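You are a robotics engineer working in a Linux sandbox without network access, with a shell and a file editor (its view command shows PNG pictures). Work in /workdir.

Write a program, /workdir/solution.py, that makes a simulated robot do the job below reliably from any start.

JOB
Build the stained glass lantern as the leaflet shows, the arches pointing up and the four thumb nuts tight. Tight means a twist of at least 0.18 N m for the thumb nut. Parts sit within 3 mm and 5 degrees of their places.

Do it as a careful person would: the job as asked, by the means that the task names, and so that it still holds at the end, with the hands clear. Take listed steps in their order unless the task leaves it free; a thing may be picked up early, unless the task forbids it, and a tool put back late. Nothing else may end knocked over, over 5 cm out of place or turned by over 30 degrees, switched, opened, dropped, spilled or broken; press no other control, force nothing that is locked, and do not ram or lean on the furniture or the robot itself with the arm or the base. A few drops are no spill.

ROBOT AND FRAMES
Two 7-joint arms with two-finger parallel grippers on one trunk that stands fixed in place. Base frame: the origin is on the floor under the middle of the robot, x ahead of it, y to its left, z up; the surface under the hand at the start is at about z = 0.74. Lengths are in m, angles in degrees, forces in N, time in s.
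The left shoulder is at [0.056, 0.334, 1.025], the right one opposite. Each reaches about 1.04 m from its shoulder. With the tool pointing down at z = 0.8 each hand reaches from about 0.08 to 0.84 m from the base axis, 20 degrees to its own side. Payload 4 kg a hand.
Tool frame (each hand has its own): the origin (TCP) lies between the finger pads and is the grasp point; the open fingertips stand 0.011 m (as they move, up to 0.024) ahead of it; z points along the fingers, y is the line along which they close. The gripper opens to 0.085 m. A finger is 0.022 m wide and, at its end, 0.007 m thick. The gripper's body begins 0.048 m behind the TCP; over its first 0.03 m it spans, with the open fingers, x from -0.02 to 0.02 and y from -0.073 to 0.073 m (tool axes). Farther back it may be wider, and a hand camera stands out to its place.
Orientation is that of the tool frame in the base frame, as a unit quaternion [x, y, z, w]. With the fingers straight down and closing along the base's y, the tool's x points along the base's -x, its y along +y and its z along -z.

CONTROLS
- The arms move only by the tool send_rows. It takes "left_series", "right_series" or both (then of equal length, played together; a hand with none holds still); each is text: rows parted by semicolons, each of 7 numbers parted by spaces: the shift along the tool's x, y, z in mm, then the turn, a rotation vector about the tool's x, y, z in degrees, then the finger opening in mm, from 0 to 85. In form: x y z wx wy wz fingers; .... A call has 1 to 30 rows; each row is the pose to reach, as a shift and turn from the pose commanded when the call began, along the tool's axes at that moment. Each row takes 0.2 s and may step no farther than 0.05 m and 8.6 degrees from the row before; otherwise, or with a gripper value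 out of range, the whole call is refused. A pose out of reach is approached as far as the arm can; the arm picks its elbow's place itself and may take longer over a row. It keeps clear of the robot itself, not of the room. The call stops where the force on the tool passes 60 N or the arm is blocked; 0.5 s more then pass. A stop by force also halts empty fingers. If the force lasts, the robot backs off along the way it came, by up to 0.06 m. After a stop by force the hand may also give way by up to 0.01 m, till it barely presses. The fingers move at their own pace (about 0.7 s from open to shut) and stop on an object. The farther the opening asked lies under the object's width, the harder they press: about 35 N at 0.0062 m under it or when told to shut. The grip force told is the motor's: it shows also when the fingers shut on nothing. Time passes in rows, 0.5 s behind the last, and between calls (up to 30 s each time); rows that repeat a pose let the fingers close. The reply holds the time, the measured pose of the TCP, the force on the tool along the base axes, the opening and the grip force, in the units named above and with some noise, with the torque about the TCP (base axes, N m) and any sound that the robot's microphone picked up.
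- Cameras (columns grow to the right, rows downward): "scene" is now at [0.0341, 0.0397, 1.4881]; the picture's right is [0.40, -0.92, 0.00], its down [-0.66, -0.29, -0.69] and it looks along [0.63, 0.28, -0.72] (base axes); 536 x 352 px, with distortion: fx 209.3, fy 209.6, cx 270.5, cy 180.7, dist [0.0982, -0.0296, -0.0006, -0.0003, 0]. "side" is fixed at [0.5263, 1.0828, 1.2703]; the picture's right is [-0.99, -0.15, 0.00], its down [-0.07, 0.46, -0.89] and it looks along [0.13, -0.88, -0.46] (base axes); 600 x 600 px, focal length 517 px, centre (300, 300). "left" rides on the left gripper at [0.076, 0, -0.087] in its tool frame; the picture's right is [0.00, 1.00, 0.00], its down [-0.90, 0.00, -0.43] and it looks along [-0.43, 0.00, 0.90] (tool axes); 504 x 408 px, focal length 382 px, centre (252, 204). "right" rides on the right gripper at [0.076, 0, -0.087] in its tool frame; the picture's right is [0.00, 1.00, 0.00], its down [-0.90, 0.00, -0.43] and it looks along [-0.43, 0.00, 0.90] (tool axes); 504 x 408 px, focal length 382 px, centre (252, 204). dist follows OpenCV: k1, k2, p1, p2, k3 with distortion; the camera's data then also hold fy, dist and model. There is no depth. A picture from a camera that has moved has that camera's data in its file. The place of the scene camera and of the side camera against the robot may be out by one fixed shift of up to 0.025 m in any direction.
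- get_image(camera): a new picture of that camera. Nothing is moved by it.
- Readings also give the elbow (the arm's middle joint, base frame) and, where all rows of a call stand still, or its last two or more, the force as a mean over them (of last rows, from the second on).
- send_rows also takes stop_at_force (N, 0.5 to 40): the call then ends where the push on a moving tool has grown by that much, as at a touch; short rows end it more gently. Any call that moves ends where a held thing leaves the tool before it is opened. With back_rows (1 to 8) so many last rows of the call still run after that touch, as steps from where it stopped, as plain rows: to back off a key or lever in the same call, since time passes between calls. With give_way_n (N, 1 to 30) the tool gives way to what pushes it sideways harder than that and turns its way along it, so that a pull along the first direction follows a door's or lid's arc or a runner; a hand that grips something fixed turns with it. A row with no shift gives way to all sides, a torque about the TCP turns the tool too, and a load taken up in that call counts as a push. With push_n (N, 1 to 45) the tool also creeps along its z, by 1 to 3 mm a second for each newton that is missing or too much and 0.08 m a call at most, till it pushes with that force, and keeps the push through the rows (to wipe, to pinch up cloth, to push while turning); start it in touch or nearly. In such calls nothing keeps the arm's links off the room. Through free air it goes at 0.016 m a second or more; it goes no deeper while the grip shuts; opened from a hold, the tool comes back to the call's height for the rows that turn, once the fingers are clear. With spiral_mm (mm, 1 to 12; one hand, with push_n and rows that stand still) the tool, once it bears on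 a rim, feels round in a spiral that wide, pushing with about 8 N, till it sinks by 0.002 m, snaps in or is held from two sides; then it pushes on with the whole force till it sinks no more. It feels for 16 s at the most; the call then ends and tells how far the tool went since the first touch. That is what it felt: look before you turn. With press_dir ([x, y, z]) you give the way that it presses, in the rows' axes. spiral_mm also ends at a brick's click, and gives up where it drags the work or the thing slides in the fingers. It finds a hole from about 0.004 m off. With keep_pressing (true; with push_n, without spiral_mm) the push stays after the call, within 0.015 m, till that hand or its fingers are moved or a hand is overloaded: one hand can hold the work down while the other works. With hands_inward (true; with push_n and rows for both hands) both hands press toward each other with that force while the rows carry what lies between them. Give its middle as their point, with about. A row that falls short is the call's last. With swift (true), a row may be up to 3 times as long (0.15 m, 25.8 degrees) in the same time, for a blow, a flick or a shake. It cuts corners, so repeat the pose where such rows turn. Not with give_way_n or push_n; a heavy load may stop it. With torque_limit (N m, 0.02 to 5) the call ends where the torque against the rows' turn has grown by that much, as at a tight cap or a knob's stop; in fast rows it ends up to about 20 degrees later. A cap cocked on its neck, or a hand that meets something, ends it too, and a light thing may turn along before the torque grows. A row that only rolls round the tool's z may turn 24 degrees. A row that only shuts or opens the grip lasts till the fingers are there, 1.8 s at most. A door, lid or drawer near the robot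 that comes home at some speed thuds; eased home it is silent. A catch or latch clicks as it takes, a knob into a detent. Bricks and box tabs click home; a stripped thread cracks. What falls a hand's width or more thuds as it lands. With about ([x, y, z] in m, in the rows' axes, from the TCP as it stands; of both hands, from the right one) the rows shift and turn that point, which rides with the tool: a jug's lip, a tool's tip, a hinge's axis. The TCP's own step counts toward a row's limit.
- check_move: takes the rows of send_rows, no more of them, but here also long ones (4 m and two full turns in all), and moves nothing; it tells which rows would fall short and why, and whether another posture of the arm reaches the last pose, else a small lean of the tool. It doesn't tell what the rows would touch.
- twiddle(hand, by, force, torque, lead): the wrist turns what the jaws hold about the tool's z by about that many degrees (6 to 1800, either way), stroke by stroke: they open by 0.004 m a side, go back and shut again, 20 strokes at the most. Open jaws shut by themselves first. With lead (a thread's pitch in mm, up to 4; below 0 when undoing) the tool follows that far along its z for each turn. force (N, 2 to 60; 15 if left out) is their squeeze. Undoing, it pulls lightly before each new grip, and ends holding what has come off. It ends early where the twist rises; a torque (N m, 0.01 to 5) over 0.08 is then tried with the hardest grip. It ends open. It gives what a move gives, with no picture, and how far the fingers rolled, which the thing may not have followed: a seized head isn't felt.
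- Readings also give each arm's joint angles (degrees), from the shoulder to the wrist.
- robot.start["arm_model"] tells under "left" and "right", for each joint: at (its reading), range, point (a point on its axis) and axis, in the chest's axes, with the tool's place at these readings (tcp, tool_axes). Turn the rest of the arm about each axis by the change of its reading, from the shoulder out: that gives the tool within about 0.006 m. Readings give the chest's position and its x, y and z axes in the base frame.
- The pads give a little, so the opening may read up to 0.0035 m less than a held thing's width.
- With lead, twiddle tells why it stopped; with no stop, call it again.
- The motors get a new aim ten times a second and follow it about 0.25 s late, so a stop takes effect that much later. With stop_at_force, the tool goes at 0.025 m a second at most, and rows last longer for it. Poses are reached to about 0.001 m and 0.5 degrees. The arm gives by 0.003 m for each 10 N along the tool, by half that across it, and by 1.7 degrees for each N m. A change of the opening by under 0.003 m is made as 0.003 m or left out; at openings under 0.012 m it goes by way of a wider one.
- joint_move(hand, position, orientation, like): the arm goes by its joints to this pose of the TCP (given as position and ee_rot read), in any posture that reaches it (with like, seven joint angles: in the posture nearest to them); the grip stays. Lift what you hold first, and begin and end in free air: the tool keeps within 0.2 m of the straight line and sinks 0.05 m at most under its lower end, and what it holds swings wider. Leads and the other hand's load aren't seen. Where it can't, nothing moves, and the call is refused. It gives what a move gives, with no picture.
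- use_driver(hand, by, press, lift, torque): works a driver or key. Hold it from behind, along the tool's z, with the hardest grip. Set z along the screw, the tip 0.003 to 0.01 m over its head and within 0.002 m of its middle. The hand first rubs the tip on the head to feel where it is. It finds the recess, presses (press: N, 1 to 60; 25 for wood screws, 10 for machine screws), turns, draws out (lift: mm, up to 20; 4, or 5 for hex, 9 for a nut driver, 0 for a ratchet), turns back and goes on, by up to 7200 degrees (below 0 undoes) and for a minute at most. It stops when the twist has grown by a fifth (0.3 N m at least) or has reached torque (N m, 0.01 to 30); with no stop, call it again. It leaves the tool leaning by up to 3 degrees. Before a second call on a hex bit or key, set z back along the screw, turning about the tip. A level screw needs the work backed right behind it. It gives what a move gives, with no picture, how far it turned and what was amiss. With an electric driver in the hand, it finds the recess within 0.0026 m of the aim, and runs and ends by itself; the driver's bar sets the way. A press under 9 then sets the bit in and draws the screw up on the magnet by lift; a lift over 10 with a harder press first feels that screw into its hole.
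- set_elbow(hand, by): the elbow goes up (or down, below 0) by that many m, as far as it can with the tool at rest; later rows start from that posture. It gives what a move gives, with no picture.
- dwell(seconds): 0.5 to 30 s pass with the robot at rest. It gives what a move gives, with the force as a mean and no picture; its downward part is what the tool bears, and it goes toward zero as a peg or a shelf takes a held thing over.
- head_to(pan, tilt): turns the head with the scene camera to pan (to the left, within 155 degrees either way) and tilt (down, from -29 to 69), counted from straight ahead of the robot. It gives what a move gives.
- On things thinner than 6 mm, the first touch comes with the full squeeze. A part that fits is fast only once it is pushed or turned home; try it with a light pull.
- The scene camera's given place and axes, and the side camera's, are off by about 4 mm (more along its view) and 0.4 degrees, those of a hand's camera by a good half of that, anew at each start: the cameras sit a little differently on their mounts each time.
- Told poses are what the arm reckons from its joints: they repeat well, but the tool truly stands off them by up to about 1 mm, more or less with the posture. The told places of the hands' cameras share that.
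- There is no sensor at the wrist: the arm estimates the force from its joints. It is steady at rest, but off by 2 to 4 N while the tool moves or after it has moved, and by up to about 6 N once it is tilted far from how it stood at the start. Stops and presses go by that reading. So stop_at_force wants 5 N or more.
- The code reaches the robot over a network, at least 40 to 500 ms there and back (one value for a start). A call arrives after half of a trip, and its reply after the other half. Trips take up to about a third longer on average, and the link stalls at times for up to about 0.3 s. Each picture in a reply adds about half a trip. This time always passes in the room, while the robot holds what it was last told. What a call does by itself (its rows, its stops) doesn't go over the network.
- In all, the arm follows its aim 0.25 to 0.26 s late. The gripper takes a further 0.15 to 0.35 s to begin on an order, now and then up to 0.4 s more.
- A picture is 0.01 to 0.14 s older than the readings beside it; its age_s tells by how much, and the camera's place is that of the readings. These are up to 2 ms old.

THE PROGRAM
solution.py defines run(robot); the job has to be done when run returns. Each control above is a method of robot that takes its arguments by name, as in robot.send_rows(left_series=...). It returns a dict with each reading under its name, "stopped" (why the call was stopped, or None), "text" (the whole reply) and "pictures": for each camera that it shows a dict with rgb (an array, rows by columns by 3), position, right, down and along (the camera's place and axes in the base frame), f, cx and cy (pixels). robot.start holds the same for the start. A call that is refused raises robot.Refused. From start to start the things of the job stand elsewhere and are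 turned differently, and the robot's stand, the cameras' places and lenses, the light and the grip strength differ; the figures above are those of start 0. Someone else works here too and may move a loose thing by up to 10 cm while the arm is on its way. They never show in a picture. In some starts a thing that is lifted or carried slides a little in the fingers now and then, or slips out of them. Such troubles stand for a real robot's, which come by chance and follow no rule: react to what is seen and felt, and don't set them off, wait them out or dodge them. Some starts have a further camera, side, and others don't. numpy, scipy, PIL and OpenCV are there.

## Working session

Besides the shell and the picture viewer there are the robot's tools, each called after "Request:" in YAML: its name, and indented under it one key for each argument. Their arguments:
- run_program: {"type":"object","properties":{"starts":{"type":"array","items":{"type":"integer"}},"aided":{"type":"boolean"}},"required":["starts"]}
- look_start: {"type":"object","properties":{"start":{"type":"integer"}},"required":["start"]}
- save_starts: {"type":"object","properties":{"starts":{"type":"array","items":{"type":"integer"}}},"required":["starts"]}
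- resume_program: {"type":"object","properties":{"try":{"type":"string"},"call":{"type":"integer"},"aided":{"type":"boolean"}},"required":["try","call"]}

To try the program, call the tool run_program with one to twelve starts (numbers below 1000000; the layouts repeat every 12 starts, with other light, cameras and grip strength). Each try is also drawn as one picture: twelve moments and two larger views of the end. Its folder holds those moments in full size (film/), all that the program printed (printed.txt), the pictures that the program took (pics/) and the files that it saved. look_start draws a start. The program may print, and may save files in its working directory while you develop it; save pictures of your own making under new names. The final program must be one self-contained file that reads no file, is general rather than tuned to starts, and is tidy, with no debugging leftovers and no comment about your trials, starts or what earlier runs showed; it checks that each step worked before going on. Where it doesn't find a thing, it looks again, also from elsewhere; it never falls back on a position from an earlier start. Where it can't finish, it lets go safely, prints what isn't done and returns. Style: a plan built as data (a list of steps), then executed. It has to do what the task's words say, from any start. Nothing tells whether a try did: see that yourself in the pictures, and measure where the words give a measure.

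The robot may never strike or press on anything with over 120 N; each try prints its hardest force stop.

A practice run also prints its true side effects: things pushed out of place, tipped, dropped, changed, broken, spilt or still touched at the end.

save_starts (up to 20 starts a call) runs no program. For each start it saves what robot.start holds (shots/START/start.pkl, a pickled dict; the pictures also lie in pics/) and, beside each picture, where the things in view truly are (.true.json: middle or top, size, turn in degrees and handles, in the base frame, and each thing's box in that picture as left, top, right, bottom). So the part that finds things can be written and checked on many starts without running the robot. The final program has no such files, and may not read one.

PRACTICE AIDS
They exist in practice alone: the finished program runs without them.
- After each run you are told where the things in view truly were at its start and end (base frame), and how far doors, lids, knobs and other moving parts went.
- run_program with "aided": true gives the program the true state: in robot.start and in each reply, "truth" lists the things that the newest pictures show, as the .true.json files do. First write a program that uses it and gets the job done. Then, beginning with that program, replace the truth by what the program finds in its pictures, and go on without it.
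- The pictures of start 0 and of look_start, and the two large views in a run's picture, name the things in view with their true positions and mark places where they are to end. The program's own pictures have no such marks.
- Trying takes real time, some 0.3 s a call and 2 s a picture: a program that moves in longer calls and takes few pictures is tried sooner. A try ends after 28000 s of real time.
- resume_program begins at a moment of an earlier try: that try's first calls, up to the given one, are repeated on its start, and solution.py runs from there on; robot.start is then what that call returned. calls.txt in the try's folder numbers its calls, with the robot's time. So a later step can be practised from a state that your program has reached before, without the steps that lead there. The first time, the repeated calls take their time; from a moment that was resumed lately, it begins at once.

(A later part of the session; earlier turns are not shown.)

Request:
run_program:
  starts: [36,37,38,39,40,41,42,43,44,45,46,47]

```text
start 36: the program ran to its end; ended at 1118 s after 534 calls; force stops 0; side effects: none; picture: runs/013_start36/film.png
truly, at the start (base frame, m): lantern base middle [0.647, 0.197, 0.807], turned -2.0 degrees; corner post middle [0.44, 0.192, 0.801], turned -74.0 degrees; corner post middle [0.458, 0.128, 0.801], turned -74.0 degrees; corner post middle [0.504, 0.21, 0.801], turned -74.0 degrees; corner post middle [0.522, 0.146, 0.801], turned -74.0 degrees; candle middle [0.838, 0.111, 0.765], turned -135.0 degrees; blue pane middle [0.739, 0.372, 0.798], turned -89.0 degrees; red pane middle [0.635, 0.37, 0.798], turned -89.0 degrees; green pane middle [0.791, 0.372, 0.798], turned -89.0 degrees; yellow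 pane middle [0.687, 0.371, 0.798], turned -89.0 degrees; crown plate middle [0.516, 0.487, 0.749], turned 42.0 degrees; lantern roof middle [0.43, -0.003, 0.775], turned 76.0 degrees; thumb nut middle [0.617, -0.135, 0.754], turned -166.0 degrees; thumb nut middle [0.692, -0.001, 0.754], turned -74.0 degrees; thumb nut middle [0.565, -0.113, 0.754], turned 105.0 degrees; thumb nut middle [0.567, -0.192, 0.754], turned -144.0 degrees
truly, at the end (base frame, m): lantern base middle [0.647, 0.197, 0.807], turned -2.0 degrees; corner post middle [0.6, 0.153, 0.808], turned -92.0 degrees; corner post middle [0.692, 0.15, 0.808], turned -91.0 degrees; corner post middle [0.695, 0.242, 0.808], turned -92.0 degrees; corner post middle [0.603, 0.245, 0.808], turned -92.0 degrees; candle middle [0.648, 0.197, 0.783], turned -120.0 degrees; blue pane middle [0.645, 0.151, 0.81], turned 178.0 degrees; red pane middle [0.693, 0.196, 0.81], turned 88.0 degrees; green pane middle [0.649, 0.243, 0.81], turned 178.0 degrees; yellow pane middle [0.602, 0.199, 0.81], turned 88.0 degrees; crown plate middle [0.647, 0.198, 0.872], turned -3.0 degrees; lantern roof middle [0.648, 0.197, 0.908], turned 107.0 degrees; thumb nut middle [0.695, 0.242, 0.887], turned 16.0 degrees; thumb nut middle [0.692, 0.15, 0.887], turned -112.0 degrees; thumb nut middle [0.6, 0.153, 0.887], turned -5.0 degrees; thumb nut middle [0.603, 0.245, 0.887], turned 113.0 degrees
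Trouble: the crown plate does not go in
Trouble: the crown plate does not go in
Trouble: the crown plate does not go in
Trouble: the crown plate does not go in
Trouble: the crown plate does not go in
Trouble: the base is not where it was
Trouble: the roof does not go in
Trouble: the roof does not go in

start 37: the program ran to its end; ended at 995 s after 471 calls; force stops 0; side effects: none; picture: runs/013_start37/film.png
truly, at the start (base frame, m): lantern base middle [0.558, 0.102, 0.807], turned -53.0 degrees; corner post middle [0.519, -0.073, 0.801], turned -84.0 degrees; corner post middle [0.526, -0.139, 0.801], turned -84.0 degrees; corner post middle [0.585, -0.066, 0.801], turned -84.0 degrees; corner post middle [0.591, -0.132, 0.801], turned -84.0 degrees; candle middle [0.883, -0.065, 0.765], turned -90.0 degrees; blue pane middle [0.662, 0.268, 0.798], turned -91.0 degrees; red pane middle [0.558, 0.269, 0.798], turned -91.0 degrees; green pane middle [0.714, 0.267, 0.798], turned -91.0 degrees; yellow pane middle [0.61, 0.268, 0.798], turned -91.0 degrees; crown plate middle [0.586, 0.454, 0.749], turned -65.0 degrees; lantern roof middle [0.601, -0.238, 0.775], turned 71.0 degrees; thumb nut middle [0.702, -0.076, 0.754], turned -20.0 degrees; thumb nut middle [0.707, -0.248, 0.754], turned -116.0 degrees; thumb nut middle [0.698, 0.145, 0.754], turned -106.0 degrees; thumb nut middle [0.821, -0.09, 0.754], turned -29.0 degrees
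truly, at the end (base frame, m): lantern base middle [0.558, 0.102, 0.807], turned -53.0 degrees; corner post middle [0.494, 0.111, 0.808], turned -53.0 degrees; corner post middle [0.622, 0.093, 0.808], turned -54.0 degrees; corner post middle [0.549, 0.038, 0.808], turned -143.0 degrees; corner post middle [0.567, 0.166, 0.808], turned -53.0 degrees; candle middle [0.559, 0.102, 0.783], turned -112.0 degrees; blue pane middle [0.522, 0.074, 0.81], turned -53.0 degrees; red pane middle [0.586, 0.065, 0.81], turned 37.0 degrees; green pane middle [0.595, 0.129, 0.81], turned -53.0 degrees; yellow pane middle [0.531, 0.138, 0.81], turned 37.0 degrees; crown plate middle [0.558, 0.102, 0.872], turned -143.0 degrees; lantern roof middle [0.558, 0.102, 0.908], turned 94.0 degrees; thumb nut middle [0.494, 0.111, 0.887], turned -133.0 degrees; thumb nut middle [0.549, 0.037, 0.887], turned 105.0 degrees; thumb nut middle [0.623, 0.093, 0.887], turned 136.0 degrees; thumb nut middle [0.567, 0.166, 0.887], turned -78.0 degrees
Trouble: the base is not where it was
Trouble: the fingers missed the thumb nut
Trouble: the thumb nut is not where it was

start 38: the program ran to its end; ended at 878 s after 436 calls; force stops 0; side effects: lantern crown is still touched; picture: runs/013_start38/film.png
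truly, at the start (base frame, m): lantern base middle [0.602, 0.212, 0.807], turned 10.0 degrees; corner post middle [0.54, 0.058, 0.801], turned -73.0 degrees; corner post middle [0.559, -0.005, 0.801], turned -73.0 degrees; corner post middle [0.603, 0.077, 0.801], turned -73.0 degrees; corner post middle [0.622, 0.014, 0.801], turned -73.0 degrees; candle middle [0.763, -0.012, 0.765], turned -76.0 degrees; blue pane middle [0.653, 0.367, 0.798], turned -91.0 degrees; red pane middle [0.55, 0.369, 0.798], turned -91.0 degrees; green pane middle [0.705, 0.366, 0.798], turned -91.0 degrees; yellow pane middle [0.601, 0.368, 0.798], turned -91.0 degrees; crown plate middle [0.611, 0.505, 0.749], turned 171.0 degrees; lantern roof middle [0.752, 0.189, 0.775], turned -179.0 degrees; thumb nut middle [0.742, 0.086, 0.754], turned 73.0 degrees; thumb nut middle [0.871, -0.04, 0.754], turned 23.0 degrees; thumb nut middle [0.488, 0.314, 0.754], turned -11.0 degrees; thumb nut middle [0.532, -0.181, 0.754], turned 180.0 degrees
truly, at the end (base frame, m): lantern base middle [0.602, 0.212, 0.807], turned 10.0 degrees; corner post middle [0.564, 0.159, 0.808], turned 9.0 degrees; corner post middle [0.64, 0.265, 0.808], turned 10.0 degrees; corner post middle [0.655, 0.174, 0.808], turned -80.0 degrees; corner post middle [0.549, 0.25, 0.808], turned 10.0 degrees; candle middle [0.603, 0.212, 0.783], turned -80.0 degrees; blue pane middle [0.61, 0.167, 0.81], turned -170.0 degrees; red pane middle [0.647, 0.22, 0.81], turned 99.0 degrees; green pane middle [0.594, 0.258, 0.81], turned -170.0 degrees; yellow pane middle [0.557, 0.205, 0.81], turned 100.0 degrees; crown plate middle [0.4, 0.52, 1.083], turned 135.0 degrees; lantern roof middle [0.752, 0.189, 0.775], turned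 -179.0 degrees; thumb nut middle [0.742, 0.086, 0.754], turned 73.0 degrees; thumb nut middle [0.871, -0.04, 0.754], turned 23.0 degrees; thumb nut middle [0.488, 0.314, 0.754], turned -11.0 degrees; thumb nut middle [0.532, -0.181, 0.754], turned 180.0 degrees
Trouble: the base is not where it was
Trouble: the base is not where it was
Trouble: the base is not where it was
Trouble: the base is not where it was
Trouble: the base is not where it was
Trouble: the base is not where it was
Trouble: the base is not where it was
Not done

start 39: the program ran to its end; ended at 820 s after 434 calls; force stops 0; side effects: lantern crown is still touched; picture: runs/013_start39/film.png
truly, at the start (base frame, m): lantern base middle [0.601, 0.153, 0.807], turned -147.0 degrees; corner post middle [0.561, 0.0, 0.801], turned -104.0 degrees; corner post middle [0.545, -0.064, 0.801], turned -104.0 degrees; corner post middle [0.625, -0.015, 0.801], turned -104.0 degrees; corner post middle [0.609, -0.079, 0.801], turned -104.0 degrees; candle middle [0.914, -0.114, 0.765], turned -38.0 degrees; blue pane middle [0.703, 0.315, 0.798], turned -90.0 degrees; red pane middle [0.599, 0.315, 0.798], turned -90.0 degrees; green pane middle [0.755, 0.315, 0.798], turned -90.0 degrees; yellow pane middle [0.651, 0.315, 0.798], turned -90.0 degrees; crown plate middle [0.545, 0.503, 0.749], turned -20.0 degrees; lantern roof middle [0.805, 0.133, 0.775], turned -171.0 degrees; thumb nut middle [0.671, -0.16, 0.754], turned -98.0 degrees; thumb nut middle [0.763, -0.001, 0.754], turned 145.0 degrees; thumb nut middle [0.724, -0.21, 0.754], turned 94.0 degrees; thumb nut middle [0.596, -0.269, 0.754], turned 161.0 degrees
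truly, at the end (base frame, m): lantern base middle [0.601, 0.153, 0.807], turned -147.0 degrees; corner post middle [0.615, 0.216, 0.808], turned -57.0 degrees; corner post middle [0.538, 0.166, 0.808], turned -147.0 degrees; corner post middle [0.587, 0.088, 0.808], turned -147.0 degrees; corner post middle [0.665, 0.138, 0.808], turned -147.0 degrees; candle middle [0.602, 0.152, 0.783], turned -20.0 degrees; blue pane middle [0.577, 0.19, 0.81], turned 33.0 degrees; red pane middle [0.563, 0.126, 0.81], turned -57.0 degrees; green pane middle [0.626, 0.113, 0.81], turned 33.0 degrees; yellow pane middle [0.64, 0.177, 0.81], turned -57.0 degrees; crown plate middle [0.398, 0.519, 1.084], turned -45.0 degrees; lantern roof middle [0.805, 0.133, 0.775], turned -171.0 degrees; thumb nut middle [0.671, -0.16, 0.754], turned -98.0 degrees; thumb nut middle [0.763, -0.001, 0.754], turned 145.0 degrees; thumb nut middle [0.724, -0.21, 0.754], turned 94.0 degrees; thumb nut middle [0.596, -0.269, 0.754], turned 161.0 degrees
Trouble: the base is not where it was
Trouble: the base is not where it was
Trouble: the base is not where it was
Trouble: the base is not where it was
Trouble: the base is not where it was
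Trouble: the base is not where it was
Trouble: the base is not where it was
Not done

start 40: the program ran to its end; ended at 831 s after 432 calls; force stops 0; side effects: lantern crown is still touched; picture: runs/013_start40/film.png
truly, at the start (base frame, m): lantern base middle [0.512, 0.059, 0.807], turned -77.0 degrees; corner post middle [0.636, -0.045, 0.801], turned -91.0 degrees; corner post middle [0.635, -0.111, 0.801], turned -91.0 degrees; corner post middle [0.702, -0.046, 0.801], turned -91.0 degrees; corner post middle [0.701, -0.112, 0.801], turned -91.0 degrees; candle middle [0.528, -0.124, 0.765], turned -164.0 degrees; blue pane middle [0.622, 0.251, 0.798], turned -68.0 degrees; red pane middle [0.526, 0.212, 0.798], turned -68.0 degrees; green pane middle [0.67, 0.271, 0.798], turned -68.0 degrees; yellow pane middle [0.574, 0.232, 0.798], turned -68.0 degrees; crown plate middle [0.794, 0.312, 0.749], turned -82.0 degrees; lantern roof middle [0.804, -0.034, 0.775], turned 109.0 degrees; thumb nut middle [0.493, -0.236, 0.754], turned 108.0 degrees; thumb nut middle [0.665, -0.179, 0.754], turned 149.0 degrees; thumb nut middle [0.63, 0.125, 0.754], turned -108.0 degrees; thumb nut middle [0.593, -0.29, 0.754], turned -15.0 degrees
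truly, at the end (base frame, m): lantern base middle [0.512, 0.059, 0.807], turned -77.0 degrees; corner post middle [0.458, 0.094, 0.808], turned -76.0 degrees; corner post middle [0.478, 0.004, 0.808], turned -167.0 degrees; corner post middle [0.568, 0.024, 0.808], turned -77.0 degrees; corner post middle [0.547, 0.115, 0.808], turned -77.0 degrees; candle middle [0.513, 0.059, 0.783], turned -123.0 degrees; blue pane middle [0.468, 0.049, 0.81], turned -78.0 degrees; red pane middle [0.523, 0.014, 0.81], turned 13.0 degrees; green pane middle [0.558, 0.069, 0.81], turned -77.0 degrees; yellow pane middle [0.502, 0.104, 0.81], turned 13.0 degrees; crown plate middle [0.397, 0.52, 1.084], turned -60.0 degrees; lantern roof middle [0.804, -0.034, 0.775], turned 109.0 degrees; thumb nut middle [0.493, -0.236, 0.754], turned 108.0 degrees; thumb nut middle [0.665, -0.179, 0.754], turned 149.0 degrees; thumb nut middle [0.63, 0.125, 0.754], turned -108.0 degrees; thumb nut middle [0.593, -0.29, 0.754], turned -15.0 degrees
Trouble: the base is not where it was
Trouble: the base is not where it was
Trouble: the base is not where it was
Trouble: the base is not where it was
Trouble: the base is not where it was
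Trouble: the base is not where it was
Trouble: the base is not where it was
Not done

start 41: the program ran to its end; ended at 115 s after 46 calls; force stops 0; side effects: none; picture: runs/013_start41/film.png
truly, at the start (base frame, m): lantern base middle [0.728, 0.154, 0.807], turned 5.0 degrees; corner post middle [0.636, 0.019, 0.801], turned -81.0 degrees; corner post middle [0.646, -0.046, 0.801], turned -81.0 degrees; corner post middle [0.701, 0.029, 0.801], turned -81.0 degrees; corner post middle [0.711, -0.036, 0.801], turned -81.0 degrees; candle middle [0.561, 0.084, 0.765], turned 58.0 degrees; blue pane middle [0.718, 0.317, 0.798], turned -97.0 degrees; red pane middle [0.615, 0.329, 0.798], turned -97.0 degrees; green pane middle [0.77, 0.311, 0.798], turned -97.0 degrees; yellow pane middle [0.666, 0.323, 0.798], turned -97.0 degrees; crown plate middle [0.806, 0.481, 0.749], turned -107.0 degrees; lantern roof middle [0.881, -0.035, 0.775], turned -163.0 degrees; thumb nut middle [0.444, -0.052, 0.754], turned 3.0 degrees; thumb nut middle [0.377, -0.051, 0.754], turned -56.0 degrees; thumb nut middle [0.525, -0.144, 0.754], turned 66.0 degrees; thumb nut middle [0.453, 0.063, 0.754], turned -128.0 degrees
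truly, at the end (base frame, m): lantern base middle [0.644, 0.178, 0.807], turned 9.0 degrees; corner post middle [0.636, 0.019, 0.801], turned -81.0 degrees; corner post middle [0.646, -0.046, 0.801], turned -81.0 degrees; corner post middle [0.701, 0.029, 0.801], turned -81.0 degrees; corner post middle [0.711, -0.036, 0.801], turned -81.0 degrees; candle middle [0.561, 0.084, 0.765], turned 58.0 degrees; blue pane middle [0.717, 0.318, 0.798], turned -97.0 degrees; red pane middle [0.614, 0.33, 0.798], turned -97.0 degrees; green pane middle [0.769, 0.312, 0.798], turned -97.0 degrees; yellow pane middle [0.666, 0.324, 0.798], turned -97.0 degrees; crown plate middle [0.806, 0.481, 0.749], turned -107.0 degrees; lantern roof middle [0.881, -0.035, 0.775], turned -163.0 degrees; thumb nut middle [0.444, -0.052, 0.754], turned 3.0 degrees; thumb nut middle [0.377, -0.051, 0.754], turned -56.0 degrees; thumb nut middle [0.525, -0.144, 0.754], turned 66.0 degrees; thumb nut middle [0.453, 0.063, 0.754], turned -128.0 degrees
Trouble: the plaque on the base was not found
Not done

start 42: the program ran to its end; ended at 294 s after 132 calls; force stops 0; side effects: none; picture: runs/013_start42/film.png
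truly, at the start (base frame, m): lantern base middle [0.658, 0.055, 0.807], turned 175.0 degrees; corner post middle [0.604, -0.07, 0.801], turned -92.0 degrees; corner post middle [0.602, -0.136, 0.801], turned -92.0 degrees; corner post middle [0.67, -0.072, 0.801], turned -92.0 degrees; corner post middle [0.668, -0.138, 0.801], turned -92.0 degrees; candle middle [0.812, -0.047, 0.765], turned -27.0 degrees; blue pane middle [0.664, 0.232, 0.798], turned -87.0 degrees; red pane middle [0.56, 0.227, 0.798], turned -87.0 degrees; green pane middle [0.716, 0.234, 0.798], turned -87.0 degrees; yellow pane middle [0.612, 0.229, 0.798], turned -87.0 degrees; crown plate middle [0.847, 0.398, 0.749], turned 179.0 degrees; lantern roof middle [0.859, -0.144, 0.775], turned 167.0 degrees; thumb nut middle [0.74, -0.221, 0.754], turned -23.0 degrees; thumb nut middle [0.51, -0.134, 0.754], turned 98.0 degrees; thumb nut middle [0.993, -0.201, 0.754], turned -20.0 degrees; thumb nut middle [0.759, -0.145, 0.754], turned 60.0 degrees
truly, at the end (base frame, m): lantern base middle [0.634, 0.06, 0.807], turned 176.0 degrees; corner post middle [0.604, -0.07, 0.801], turned -92.0 degrees; corner post middle [0.602, -0.136, 0.801], turned -92.0 degrees; corner post middle [0.67, -0.072, 0.801], turned -92.0 degrees; corner post middle [0.668, -0.138, 0.801], turned -92.0 degrees; candle middle [0.812, -0.047, 0.765], turned -27.0 degrees; blue pane middle [0.664, 0.232, 0.798], turned -87.0 degrees; red pane middle [0.56, 0.227, 0.798], turned -87.0 degrees; green pane middle [0.716, 0.234, 0.798], turned -87.0 degrees; yellow pane middle [0.612, 0.229, 0.798], turned -87.0 degrees; crown plate middle [0.847, 0.398, 0.749], turned 179.0 degrees; lantern roof middle [0.859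, -0.144, 0.775], turned 167.0 degrees; thumb nut middle [0.74, -0.221, 0.754], turned -23.0 degrees; thumb nut middle [0.51, -0.134, 0.754], turned 98.0 degrees; thumb nut middle [0.993, -0.201, 0.754], turned -20.0 degrees; thumb nut middle [0.759, -0.145, 0.754], turned 60.0 degrees
Trouble: the left arm was stopped: stopped in row 3 (left hand): the held thing left the tool; the commanded pose is now the measured one
Trouble: the left arm was stopped: stopped in row 5 (left hand): the held thing left the tool; the commanded pose is now the measured one
Trouble: the left arm was stopped: stopped in row 5 (left hand): the held thing left the tool; the commanded pose is now the measured one
Trouble: the left arm was stopped: stopped in row 5 (left hand): the held thing left the tool; the commanded pose is now the measured one
Trouble: the left arm was stopped: stopped in row 5 (left hand): the held thing left the tool; the commanded pose is now the measured one
Trouble: the left arm was stopped: stopped in row 5 (left hand): the held thing left the tool; the commanded pose is now the measured one
Trouble: the left arm was stopped: stopped in row 5 (left hand): the held thing left the tool; the commanded pose is now the measured one
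Not done
0))
    ~~~~~~~~~^^^^^^^^^^^^^^^^^^^^^^^^^^^^
  File "solution.py", line 971, in arch
    arm.check_load()
    ~~~~~~~~~~~~~~^^
  File "solution.py", line 651, in check_load
    raise Trouble(f"the {self.load.name} is not between the fingers")
<run_path>.Trouble: the base is not between the fingers

start 43: the program ran to its end; ended at 614 s after 305 calls; force stops 0; side effects: none; picture: runs/013_start43/film.png
truly, at the start (base frame, m): lantern base middle [0.675, 0.168, 0.807], turned -87.0 degrees; corner post middle [0.621, 0.025, 0.801], turned -107.0 degrees; corner post middle [0.602, -0.038, 0.801], turned -107.0 degrees; corner post middle [0.684, 0.006, 0.801], turned -107.0 degrees; corner post middle [0.665, -0.057, 0.801], turned -107.0 degrees; candle middle [0.774, -0.032, 0.765], turned 148.0 degrees; blue pane middle [0.683, 0.336, 0.798], turned -80.0 degrees; red pane middle [0.581, 0.318, 0.798], turned -80.0 degrees; green pane middle [0.734, 0.345, 0.798], turned -80.0 degrees; yellow pane middle [0.632, 0.327, 0.798], turned -80.0 degrees; crown plate middle [0.743, 0.524, 0.749], turned -131.0 degrees; lantern roof middle [0.826, 0.168, 0.775], turned -18.0 degrees; thumb nut middle [0.544, 0.214, 0.754], turned 13.0 degrees; thumb nut middle [0.572, -0.121, 0.754], turned -103.0 degrees; thumb nut middle [0.537, -0.059, 0.754], turned -64.0 degrees; thumb nut middle [0.457, 0.092, 0.754], turned -146.0 degrees
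truly, at the end (base frame, m): lantern base middle [0.639, 0.175, 0.807], turned -84.0 degrees; corner post middle [0.589, 0.216, 0.808], turned -84.0 degrees; corner post middle [0.598, 0.124, 0.808], turned -84.0 degrees; corner post middle [0.69, 0.134, 0.808], turned -84.0 degrees; corner post middle [0.68, 0.226, 0.808], turned -83.0 degrees; candle middle [0.624, 0.174, 0.788], turned 151.0 degrees; blue pane middle [0.641, 0.177, 0.8], turned -84.0 degrees; red pane middle [0.644, 0.129, 0.81], turned 6.0 degrees; green pane middle [0.686, 0.18, 0.81], turned -84.0 degrees; yellow pane middle [0.635, 0.221, 0.81], turned 6.0 degrees; crown plate middle [0.743, 0.524, 0.749], turned -131.0 degrees; lantern roof middle [0.826, 0.168, 0.775], turned -18.0 degrees; thumb nut middle [0.544, 0.214, 0.754], turned 13.0 degrees; thumb nut middle [0.572, -0.121, 0.754], turned -103.0 degrees; thumb nut middle [0.537, -0.059, 0.754], turned -64.0 degrees; thumb nut middle [0.457, 0.092, 0.754], turned -146.0 degrees
Trouble: the left arm was stopped: stopped in row 5 (left hand): the held thing left the tool; the commanded pose is now the measured one
Trouble: the blue pane is not between the fingers
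Trouble: the blue pane is not where it was
draw_rack(thing)
           ~~~~~~~~~~~~~~^^^^^^^
  File "solution.py", line 1334, in g
    try: r=f(s,*a,**k)
           ~^^^^^^^^^^
  File "solution.py", line 1118, in draw_rack
    handle = min(rack.riders, key=lambda rider: arm.distance(rider.place))
ValueError: min() iterable argument is empty

start 44: the program ran to its end; ended at 366 s after 134 calls; force stops 0; side effects: none; picture: runs/013_start44/film.png
truly, at the start (base frame, m): lantern base middle [0.652, 0.002, 0.807], turned 164.0 degrees; corner post middle [0.613, -0.126, 0.801], turned -88.0 degrees; corner post middle [0.615, -0.192, 0.801], turned -88.0 degrees; corner post middle [0.679, -0.124, 0.801], turned -88.0 degrees; corner post middle [0.68, -0.19, 0.801], turned -88.0 degrees; candle middle [0.745, -0.14, 0.765], turned 20.0 degrees; blue pane middle [0.718, 0.158, 0.798], turned -88.0 degrees; red pane middle [0.614, 0.154, 0.798], turned -88.0 degrees; green pane middle [0.77, 0.16, 0.798], turned -88.0 degrees; yellow pane middle [0.666, 0.156, 0.798], turned -88.0 degrees; crown plate middle [0.74, 0.341, 0.749], turned -86.0 degrees; lantern roof middle [0.719, -0.341, 0.775], turned -172.0 degrees; thumb nut middle [0.489, 0.075, 0.754], turned -96.0 degrees; thumb nut middle [0.434, -0.228, 0.754], turned -64.0 degrees; thumb nut middle [0.905, -0.303, 0.754], turned 98.0 degrees; thumb nut middle [0.51, -0.187, 0.754], turned 126.0 degrees
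truly, at the end (base frame, m): lantern base middle [0.614, 0.018, 0.807], turned 152.0 degrees; corner post middle [0.613, -0.126, 0.801], turned -88.0 degrees; corner post middle [0.615, -0.192, 0.801], turned -88.0 degrees; corner post middle [0.679, -0.124, 0.801], turned -88.0 degrees; corner post middle [0.68, -0.19, 0.801], turned -88.0 degrees; candle middle [0.745, -0.14, 0.765], turned 20.0 degrees; blue pane middle [0.718, 0.158, 0.798], turned -88.0 degrees; red pane middle [0.614, 0.154, 0.798], turned -88.0 degrees; green pane middle [0.77, 0.16, 0.798], turned -88.0 degrees; yellow pane middle [0.666, 0.156, 0.798], turned -88.0 degrees; crown plate middle [0.74, 0.341, 0.749], turned -86.0 degrees; lantern roof middle [0.719, -0.341, 0.775], turned -172.0 degrees; thumb nut middle [0.489, 0.075, 0.754], turned -96.0 degrees; thumb nut middle [0.434, -0.228, 0.754], turned -64.0 degrees; thumb nut middle [0.905, -0.303, 0.754], turned 98.0 degrees; thumb nut middle [0.51, -0.187, 0.754], turned 126.0 degrees
Trouble: the left arm was stopped: stopped in row 3 (left hand): the held thing left the tool; the commanded pose is now the measured one
Trouble: the left arm was stopped: stopped in row 3 (left hand): the held thing left the tool; the commanded pose is now the measured one
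Trouble: the left arm was stopped: stopped in row 2 (left hand): the held thing left the tool; the commanded pose is now the measured one
Trouble: the left arm was stopped: stopped in row 5 (left hand): the held thing left the tool; the commanded pose is now the measured one
Trouble: the left arm was stopped: stopped in row 5 (left hand): the held thing left the tool; the commanded pose is now the measured one
Trouble: the left arm was stopped: stopped in row 5 (left hand): the held thing left the tool; the commanded pose is now the measured one
Trouble: the left arm was stopped: stopped in row 5 (left hand): the held thing left the tool; the commanded pose is now the measured one
Not done
0))
    ~~~~~~~~~^^^^^^^^^^^^^^^^^^^^^^^^^^^^
  File "solution.py", line 971, in arch
    arm.check_load()
    ~~~~~~~~~~~~~~^^
  File "solution.py", line 651, in check_load
    raise Trouble(f"the {self.load.name} is not between the fingers")
<run_path>.Trouble: the base is not between the fingers

start 45: the program ran to its end; ended at 630 s after 349 calls; force stops 0; side effects: lantern crown is still touched; picture: runs/013_start45/film.png
truly, at the start (base frame, m): lantern base middle [0.596, 0.057, 0.807], turned -89.0 degrees; corner post middle [0.441, -0.079, 0.801], turned -94.0 degrees; corner post middle [0.437, -0.145, 0.801], turned -94.0 degrees; corner post middle [0.507, -0.084, 0.801], turned -94.0 degrees; corner post middle [0.502, -0.149, 0.801], turned -94.0 degrees; candle middle [0.727, -0.162, 0.765], turned 49.0 degrees; blue pane middle [0.702, 0.219, 0.798], turned -92.0 degrees; red pane middle [0.598, 0.223, 0.798], turned -92.0 degrees; green pane middle [0.754, 0.217, 0.798], turned -92.0 degrees; yellow pane middle [0.65, 0.221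, 0.798], turned -92.0 degrees; crown plate middle [0.424, 0.259, 0.749], turned -114.0 degrees; lantern roof middle [0.678, -0.287, 0.775], turned -49.0 degrees; thumb nut middle [0.81, -0.088, 0.754], turned 167.0 degrees; thumb nut middle [0.487, -0.22, 0.754], turned -119.0 degrees; thumb nut middle [0.669, -0.068, 0.754], turned 134.0 degrees; thumb nut middle [0.649, -0.13, 0.754], turned -122.0 degrees
truly, at the end (base frame, m): lantern base middle [0.596, 0.057, 0.807], turned -89.0 degrees; corner post middle [0.55, 0.103, 0.808], turned -87.0 degrees; corner post middle [0.551, 0.011, 0.808], turned -90.0 degrees; corner post middle [0.643, 0.012, 0.808], turned -89.0 degrees; corner post middle [0.642, 0.104, 0.808], turned -90.0 degrees; candle middle [0.597, 0.058, 0.783], turned 49.0 degrees; blue pane middle [0.551, 0.056, 0.81], turned -89.0 degrees; red pane middle [0.598, 0.011, 0.81], turned 1.0 degrees; green pane middle [0.642, 0.059, 0.81], turned -89.0 degrees; yellow pane middle [0.596, 0.103, 0.81], turned 1.0 degrees; crown plate middle [0.399, -0.52, 1.086], turned 166.0 degrees; lantern roof middle [0.678, -0.287, 0.775], turned -49.0 degrees; thumb nut middle [0.81, -0.088, 0.754], turned 167.0 degrees; thumb nut middle [0.487, -0.22, 0.754], turned -119.0 degrees; thumb nut middle [0.669, -0.068, 0.754], turned 134.0 degrees; thumb nut middle [0.649, -0.13, 0.754], turned -122.0 degrees
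Trouble: the crown plate does not go in
Trouble: the crown plate does not go in
Trouble: the crown plate does not go in
Trouble: the crown plate does not go in
Trouble: the crown plate does not go in
Trouble: the crown plate does not go in
Trouble: the crown plate does not go in
Not done

start 46: the program ran to its end; ended at 806 s after 364 calls; force stops 0; side effects: none; picture: runs/013_start46/film.png
truly, at the start (base frame, m): lantern base middle [0.548, 0.075, 0.807], turned 93.0 degrees; corner post middle [0.516, -0.066, 0.801], turned -111.0 degrees; corner post middle [0.492, -0.128, 0.801], turned -111.0 degrees; corner post middle [0.577, -0.09, 0.801], turned -111.0 degrees; corner post middle [0.553, -0.151, 0.801], turned -111.0 degrees; candle middle [0.705, -0.071, 0.765], turned 178.0 degrees; blue pane middle [0.653, 0.215, 0.798], turned -90.0 degrees; red pane middle [0.549, 0.215, 0.798], turned -90.0 degrees; green pane middle [0.705, 0.215, 0.798], turned -90.0 degrees; yellow pane middle [0.601, 0.215, 0.798], turned -90.0 degrees; crown plate middle [0.546, 0.413, 0.749], turned -155.0 degrees; lantern roof middle [0.821, 0.011, 0.775], turned -64.0 degrees; thumb nut middle [0.708, -0.244, 0.754], turned -61.0 degrees; thumb nut middle [0.58, -0.292, 0.754], turned 143.0 degrees; thumb nut middle [0.882, -0.123, 0.754], turned 153.0 degrees; thumb nut middle [0.694, 0.027, 0.754], turned 66.0 degrees
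truly, at the end (base frame, m): lantern base middle [0.548, 0.075, 0.807], turned 93.0 degrees; corner post middle [0.595, 0.031, 0.808], turned -87.0 degrees; corner post middle [0.591, 0.123, 0.808], turned -87.0 degrees; corner post middle [0.499, 0.119, 0.808], turned -87.0 degrees; corner post middle [0.503, 0.027, 0.808], turned -87.0 degrees; candle middle [0.548, 0.075, 0.783], turned -178.0 degrees; blue pane middle [0.593, 0.077, 0.81], turned -88.0 degrees; red pane middle [0.545, 0.12, 0.81], turned 3.0 degrees; green pane middle [0.501, 0.072, 0.81], turned -87.0 degrees; yellow pane middle [0.549, 0.028, 0.81], turned 3.0 degrees; crown plate middle [0.547, 0.075, 0.872], turned -177.0 degrees; lantern roof middle [0.821, 0.011, 0.775], turned -64.0 degrees; thumb nut middle [0.708, -0.244, 0.754], turned -61.0 degrees; thumb nut middle [0.58, -0.292, 0.754], turned 143.0 degrees; thumb nut middle [0.882, -0.123, 0.754], turned 153.0 degrees; thumb nut middle [0.667, -0.053, 0.749], turned -141.0 degrees
Trouble: the left arm was stopped: stopped in row 5 (left hand): the held thing left the tool; the commanded pose is now the measured one
Trouble: the thumb nut is not where it was
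Trouble: the thumb nut is not where it was
Trouble: the thumb nut is not where it was
Trouble: the thumb nut is not where it was
Trouble: the thumb nut is not where it was
Trouble: the thumb nut is not where it was
Not done

start 47: the program ran to its end; ended at 1050 s after 455 calls; force stops 0; side effects: lantern nut is still touched; picture: runs/013_start47/film.png
truly, at the start (base frame, m): lantern base middle [0.652, 0.144, 0.807], turned -75.0 degrees; corner post middle [0.564, -0.017, 0.801], turned -94.0 degrees; corner post middle [0.56, -0.083, 0.801], turned -94.0 degrees; corner post middle [0.63, -0.021, 0.801], turned -94.0 degrees; corner post middle [0.626, -0.087, 0.801], turned -94.0 degrees; candle middle [0.526, -0.164, 0.765], turned -106.0 degrees; blue pane middle [0.666, 0.324, 0.798], turned -86.0 degrees; red pane middle [0.562, 0.317, 0.798], turned -86.0 degrees; green pane middle [0.717, 0.328, 0.798], turned -86.0 degrees; yellow pane middle [0.614, 0.321, 0.798], turned -86.0 degrees; crown plate middle [0.503, 0.483, 0.749], turned -3.0 degrees; lantern roof middle [0.805, 0.019, 0.775], turned 160.0 degrees; thumb nut middle [0.905, -0.057, 0.754], turned 24.0 degrees; thumb nut middle [0.498, 0.1, 0.754], turned 31.0 degrees; thumb nut middle [0.659, -0.151, 0.754], turned 108.0 degrees; thumb nut middle [0.741, -0.148, 0.754], turned 15.0 degrees
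truly, at the end (base frame, m): lantern base middle [0.652, 0.144, 0.807], turned -75.0 degrees; corner post middle [0.596, 0.176, 0.808], turned -75.0 degrees; corner post middle [0.62, 0.087, 0.808], turned -75.0 degrees; corner post middle [0.709, 0.111, 0.808], turned -75.0 degrees; corner post middle [0.685, 0.2, 0.808], turned -75.0 degrees; candle middle [0.653, 0.143, 0.783], turned -46.0 degrees; blue pane middle [0.609, 0.131, 0.81], turned -75.0 degrees; red pane middle [0.664, 0.099, 0.81], turned 15.0 degrees; green pane middle [0.697, 0.156, 0.81], turned -75.0 degrees; yellow pane middle [0.641, 0.188, 0.81], turned 15.0 degrees; crown plate middle [0.652, 0.143, 0.872], turned -75.0 degrees; lantern roof middle [0.805, 0.019, 0.775], turned 160.0 degrees; thumb nut middle [0.401, 0.521, 1.083], turned 75.0 degrees; thumb nut middle [0.596, 0.176, 0.887], turned -96.0 degrees; thumb nut middle [0.62, 0.087, 0.887], turned -16.0 degrees; thumb nut middle [0.709, 0.111, 0.887], turned -147.0 degrees
Trouble: the right arm was stopped: stopped in row 9 (right hand): the held thing left the tool; the commanded pose is now the measured one
Trouble: the base is not where it was
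Trouble: the base is not where it was
Trouble: the base is not where it was
Trouble: the base is not where it was
Trouble: the base is not where it was
Trouble: the base is not where it was
Trouble: the base is not where it was
Not done
```

```bash
cd /workdir; for d in runs/013_*; do echo $d $(stat -c %y $d/solution.py | cut -c9-19) $(stat -c %y $d/printed.txt | cut -c12-19) $(tail -1 $d/log.txt); done; for d in runs/013_*; do echo "== $d"; grep -E "~~|>> send|face_front" $d/log.txt | cut -c1-260 | head -6; done
```

```text
runs/013_start36 01 01:39:24 02:06:11 cpu 73 calls 534 pics 176
runs/013_start37 01 01:38:46 01:52:23 cpu 61 calls 471 pics 149
runs/013_start38 01 01:38:46 01:58:57 cpu 101 calls 436 pics 181
runs/013_start39 01 01:39:04 01:58:20 cpu 99 calls 434 pics 183
runs/013_start40 01 01:39:05 01:58:47 cpu 109 calls 432 pics 187
runs/013_start41 01 01:38:46 01:41:52 cpu 22 calls 46 pics 20
runs/013_start42 01 01:39:23 01:45:14 cpu 31 calls 132 pics 44
runs/013_start43 01 01:38:46 01:51:33 cpu 43 calls 305 pics 106
runs/013_start44 01 01:39:24 01:46:10 cpu 31 calls 134 pics 44
runs/013_start45 01 01:39:22 01:54:21 cpu 51 calls 349 pics 121
runs/013_start46 01 01:39:04 01:54:54 cpu 46 calls 364 pics 126
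runs/013_start47 01 01:39:03 02:03:09 cpu 92 calls 455 pics 157
== runs/013_start36
   face_front (array([-0.03, -0.02,  0.01,  0.24], dtype=float32), array([647.4 , 198.85, 739.88,   0.  ,  -0.  ,  -1.84]))
   ~~ {'stopped in row 5 (left hand)': "the force on the tool changed by as much as was asked; the commanded pose now lies on the row's line, as far along as the tool got"} call 299
   ~~ {'stopped in row 7 (left hand)': "the force on the tool changed by as much as was asked; the commanded pose now lies on the row's line, as far along as the tool got"} call 307
   ~~ {'stopped in row 7 (left hand)': "the force on the tool changed by as much as was asked; the commanded pose now lies on the row's line, as far along as the tool got"} call 317
   ~~ {'stopped in row 7 (left hand)': "the force on the tool changed by as much as was asked; the commanded pose now lies on the row's line, as far along as the tool got"} call 329
   ~~ {'stopped in row 7 (left hand)': "the force on the tool changed by as much as was asked; the commanded pose now lies on the row's line, as far along as the tool got"} call 343
== runs/013_start37
   face_front (array([-0.02,  0.01, -0.  ,  0.24], dtype=float32), array([559.29, 101.75, 740.3 ,  -0.  ,  -0.  , -52.89]))
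   ~~ {'stopped in row 11 (right hand)': "the force on the tool changed by as much as was asked; the commanded pose now lies on the row's line, as far along as the tool got"} call 344
   ~~ {'stopped in row 10 (right hand)': "the force on the tool changed by as much as was asked; the commanded pose now lies on the row's line, as far along as the tool got"} call 368
   ~~ {'stopped in row 11 (left hand)': "the force on the tool changed by as much as was asked; the commanded pose now lies on the row's line, as far along as the tool got"} call 404
   ~~ {'stopped in row 7 (left hand)': "the force on the tool changed by as much as was asked; the commanded pose now lies on the row's line, as far along as the tool got"} call 445
== runs/013_start38
   face_front (array([ 0.13, -0.05, -0.01, -0.  ], dtype=float32), array([601.6 , 213.29, 740.12,  -0.  ,   0.  ,   9.57]))
== runs/013_start39
   face_front (array([-0.03, -0.01,  0.27, -0.  ], dtype=float32), array([ 601.22,  153.4 ,  739.7 ,   -0.  ,    0.  , -147.06]))
== runs/013_start40
   face_front (array([-0.  ,  0.01,  0.01,  0.25], dtype=float32), array([515.39,  59.9 , 740.11,   0.  ,  -0.  , -77.05]))
== runs/013_start41
!! TROUBLE in face_front : the plaque on the base was not found | call 45
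== runs/013_start42
   >> send_rows stopped in row 3 (left hand): the held thing left the tool; the commanded pose is now the measured one | t 58.7 call 29 [(array([621.,  70., 820.]), 0.0), (array([ 400., -520., 1100.]), 85.2)]
   ~~ {'stopped in row 3 (left hand)': 'the held thing left the tool; the commanded pose is now the measured one'} call 29
   >> send_rows stopped in row 5 (left hand): the held thing left the tool; the commanded pose is now the measured one | t 97.0 call 46 [(array([648.,  57., 803.]), 0.0), (array([ 400., -520., 1100.]), 85.2)]
   ~~ {'stopped in row 5 (left hand)': 'the held thing left the tool; the commanded pose is now the measured one'} call 46
   >> send_rows stopped in row 5 (left hand): the held thing left the tool; the commanded pose is now the measured one | t 135.8 call 63 [(array([644.,  58., 802.]), 5.3), (array([ 400., -520., 1100.]), 85.2)]
   ~~ {'stopped in row 5 (left hand)': 'the held thing left the tool; the commanded pose is now the measured one'} call 63
== runs/013_start43
   >> send_rows stopped in row 5 (left hand): the held thing left the tool; the commanded pose is now the measured one | t 62.5 call 29 [(array([661., 168., 842.]), 14.0), (array([ 400., -520., 1101.]), 85.2)]
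   ~~ {'stopped in row 5 (left hand)': 'the held thing left the tool; the commanded pose is now the measured one'} call 29
   face_front (array([-0.  , -0.01, -0.02,  0.23], dtype=float32), array([640.23, 176.05, 739.61,  -0.  ,  -0.  , -84.02]))
   >> send_rows stopped in row 8 (left hand): the held thing left the tool; the commanded pose is now the measured one | t 553.8 call 268 [(array([594., 172., 937.]), 0.0), (array([ 400., -520., 1100.]), 85.2)]
   ~~ {'stopped in row 8 (left hand)': 'the held thing left the tool; the commanded pose is now the measured one'} call 268
           ~~~~~~~^^^^^^^^^^^^^^^^
== runs/013_start44
   >> send_rows stopped in row 3 (left hand): the held thing left the tool; the commanded pose is now the measured one | t 74.9 call 29 [(array([602.,  12., 831.]), 0.0), (array([ 400., -520., 1100.]), 85.1)]
   ~~ {'stopped in row 3 (left hand)': 'the held thing left the tool; the commanded pose is now the measured one'} call 29
   >> send_rows stopped in row 3 (left hand): the held thing left the tool; the commanded pose is now the measured one | t 123.6 call 47 [(array([631.,   6., 841.]), 5.3), (array([ 400., -520., 1101.]), 85.1)]
   ~~ {'stopped in row 3 (left hand)': 'the held thing left the tool; the commanded pose is now the measured one'} call 47
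   >> send_rows stopped in row 2 (left hand): the held thing left the tool; the commanded pose is now the measured one | t 172.9 call 65 [(array([614.,  11., 833.]), 9.700000000000001), (array([ 400., -520., 1100.]), 85.1)]
   ~~ {'stopped in row 2 (left hand)': 'the held thing left the tool; the commanded pose is now the measured one'} call 65
== runs/013_start45
   face_front (array([-0.  , -0.01,  0.01,  0.33], dtype=float32), array([595.2 ,  56.45, 740.13,  -0.  ,  -0.  , -89.11]))
   ~~ {'stopped in row 6 (right hand)': "the force on the tool changed by as much as was asked; the commanded pose now lies on the row's line, as far along as the tool got"} call 279
   ~~ {'stopped in row 6 (right hand)': "the force on the tool changed by as much as was asked; the commanded pose now lies on the row's line, as far along as the tool got"} call 289
   ~~ {'stopped in row 7 (right hand)': "the force on the tool changed by as much as was asked; the commanded pose now lies on the row's line, as far along as the tool got"} call 299
   ~~ {'stopped in row 7 (right hand)': "the force on the tool changed by as much as was asked; the commanded pose now lies on the row's line, as far along as the tool got"} call 313
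   ~~ {'stopped in row 6 (right hand)': "the force on the tool changed by as much as was asked; the commanded pose now lies on the row's line, as far along as the tool got"} call 323
== runs/013_start46
   face_front (array([ 0.01,  0.25, -0.  ,  0.01], dtype=float32), array([545.87,  75.79, 740.08,  -0.  ,   0.  ,  92.73]))
   >> send_rows stopped in row 26 (left hand): the force on the tool changed by as much as was asked; the commanded pose now l | t 513.6 call 237 [(array([545., 122., 873.]), 3.9), (array([ 400., -519., 1101.]), 85.2)]
   ~~ {'stopped in row 26 (left hand)': "the force on the tool changed by as much as was asked; the commanded pose now lies on the row's line, as far along as the tool got"} call 237
   >> send_rows stopped in row 5 (left hand): the held thing left the tool; the commanded pose is now the measured one | t 634.2 call 301 [(array([679.,  29., 898.]), 0.0), (array([ 400., -519., 1101.]), 85.2)]
   ~~ {'heard': 'thud', 'stopped in row 5 (left hand)': 'the held thing left the tool; the commanded pose is now the measured one'} call 301
== runs/013_start47
   face_front (array([ 0.01, -0.01, -0.01,  0.24], dtype=float32), array([651.12, 143.05, 739.73,  -0.  ,   0.  , -75.14]))
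   ~~ {'stopped in row 11 (left hand)': "the force on the tool changed by as much as was asked; the commanded pose now lies on the row's line, as far along as the tool got"} call 300
   ~~ {'stopped in row 11 (right hand)': "the force on the tool changed by as much as was asked; the commanded pose now lies on the row's line, as far along as the tool got"} call 335
   >> send_rows stopped in row 9 (right hand): the held thing left the tool; the commanded pose is now the measured one | t 731.1 call 349 [(array([ 400.,  520., 1100.]), 85.1), (array([ 541., -147.,  895.]), 0.0)]
   ~~ {'heard': 'thud', 'stopped in row 9 (right hand)': 'the held thing left the tool; the commanded pose is now the measured one'} call 349
   ~~ {'stopped in row 6 (left hand)': "the force on the tool changed by as much as was asked; the commanded pose now lies on the row's line, as far along as the tool got"} call 374
```

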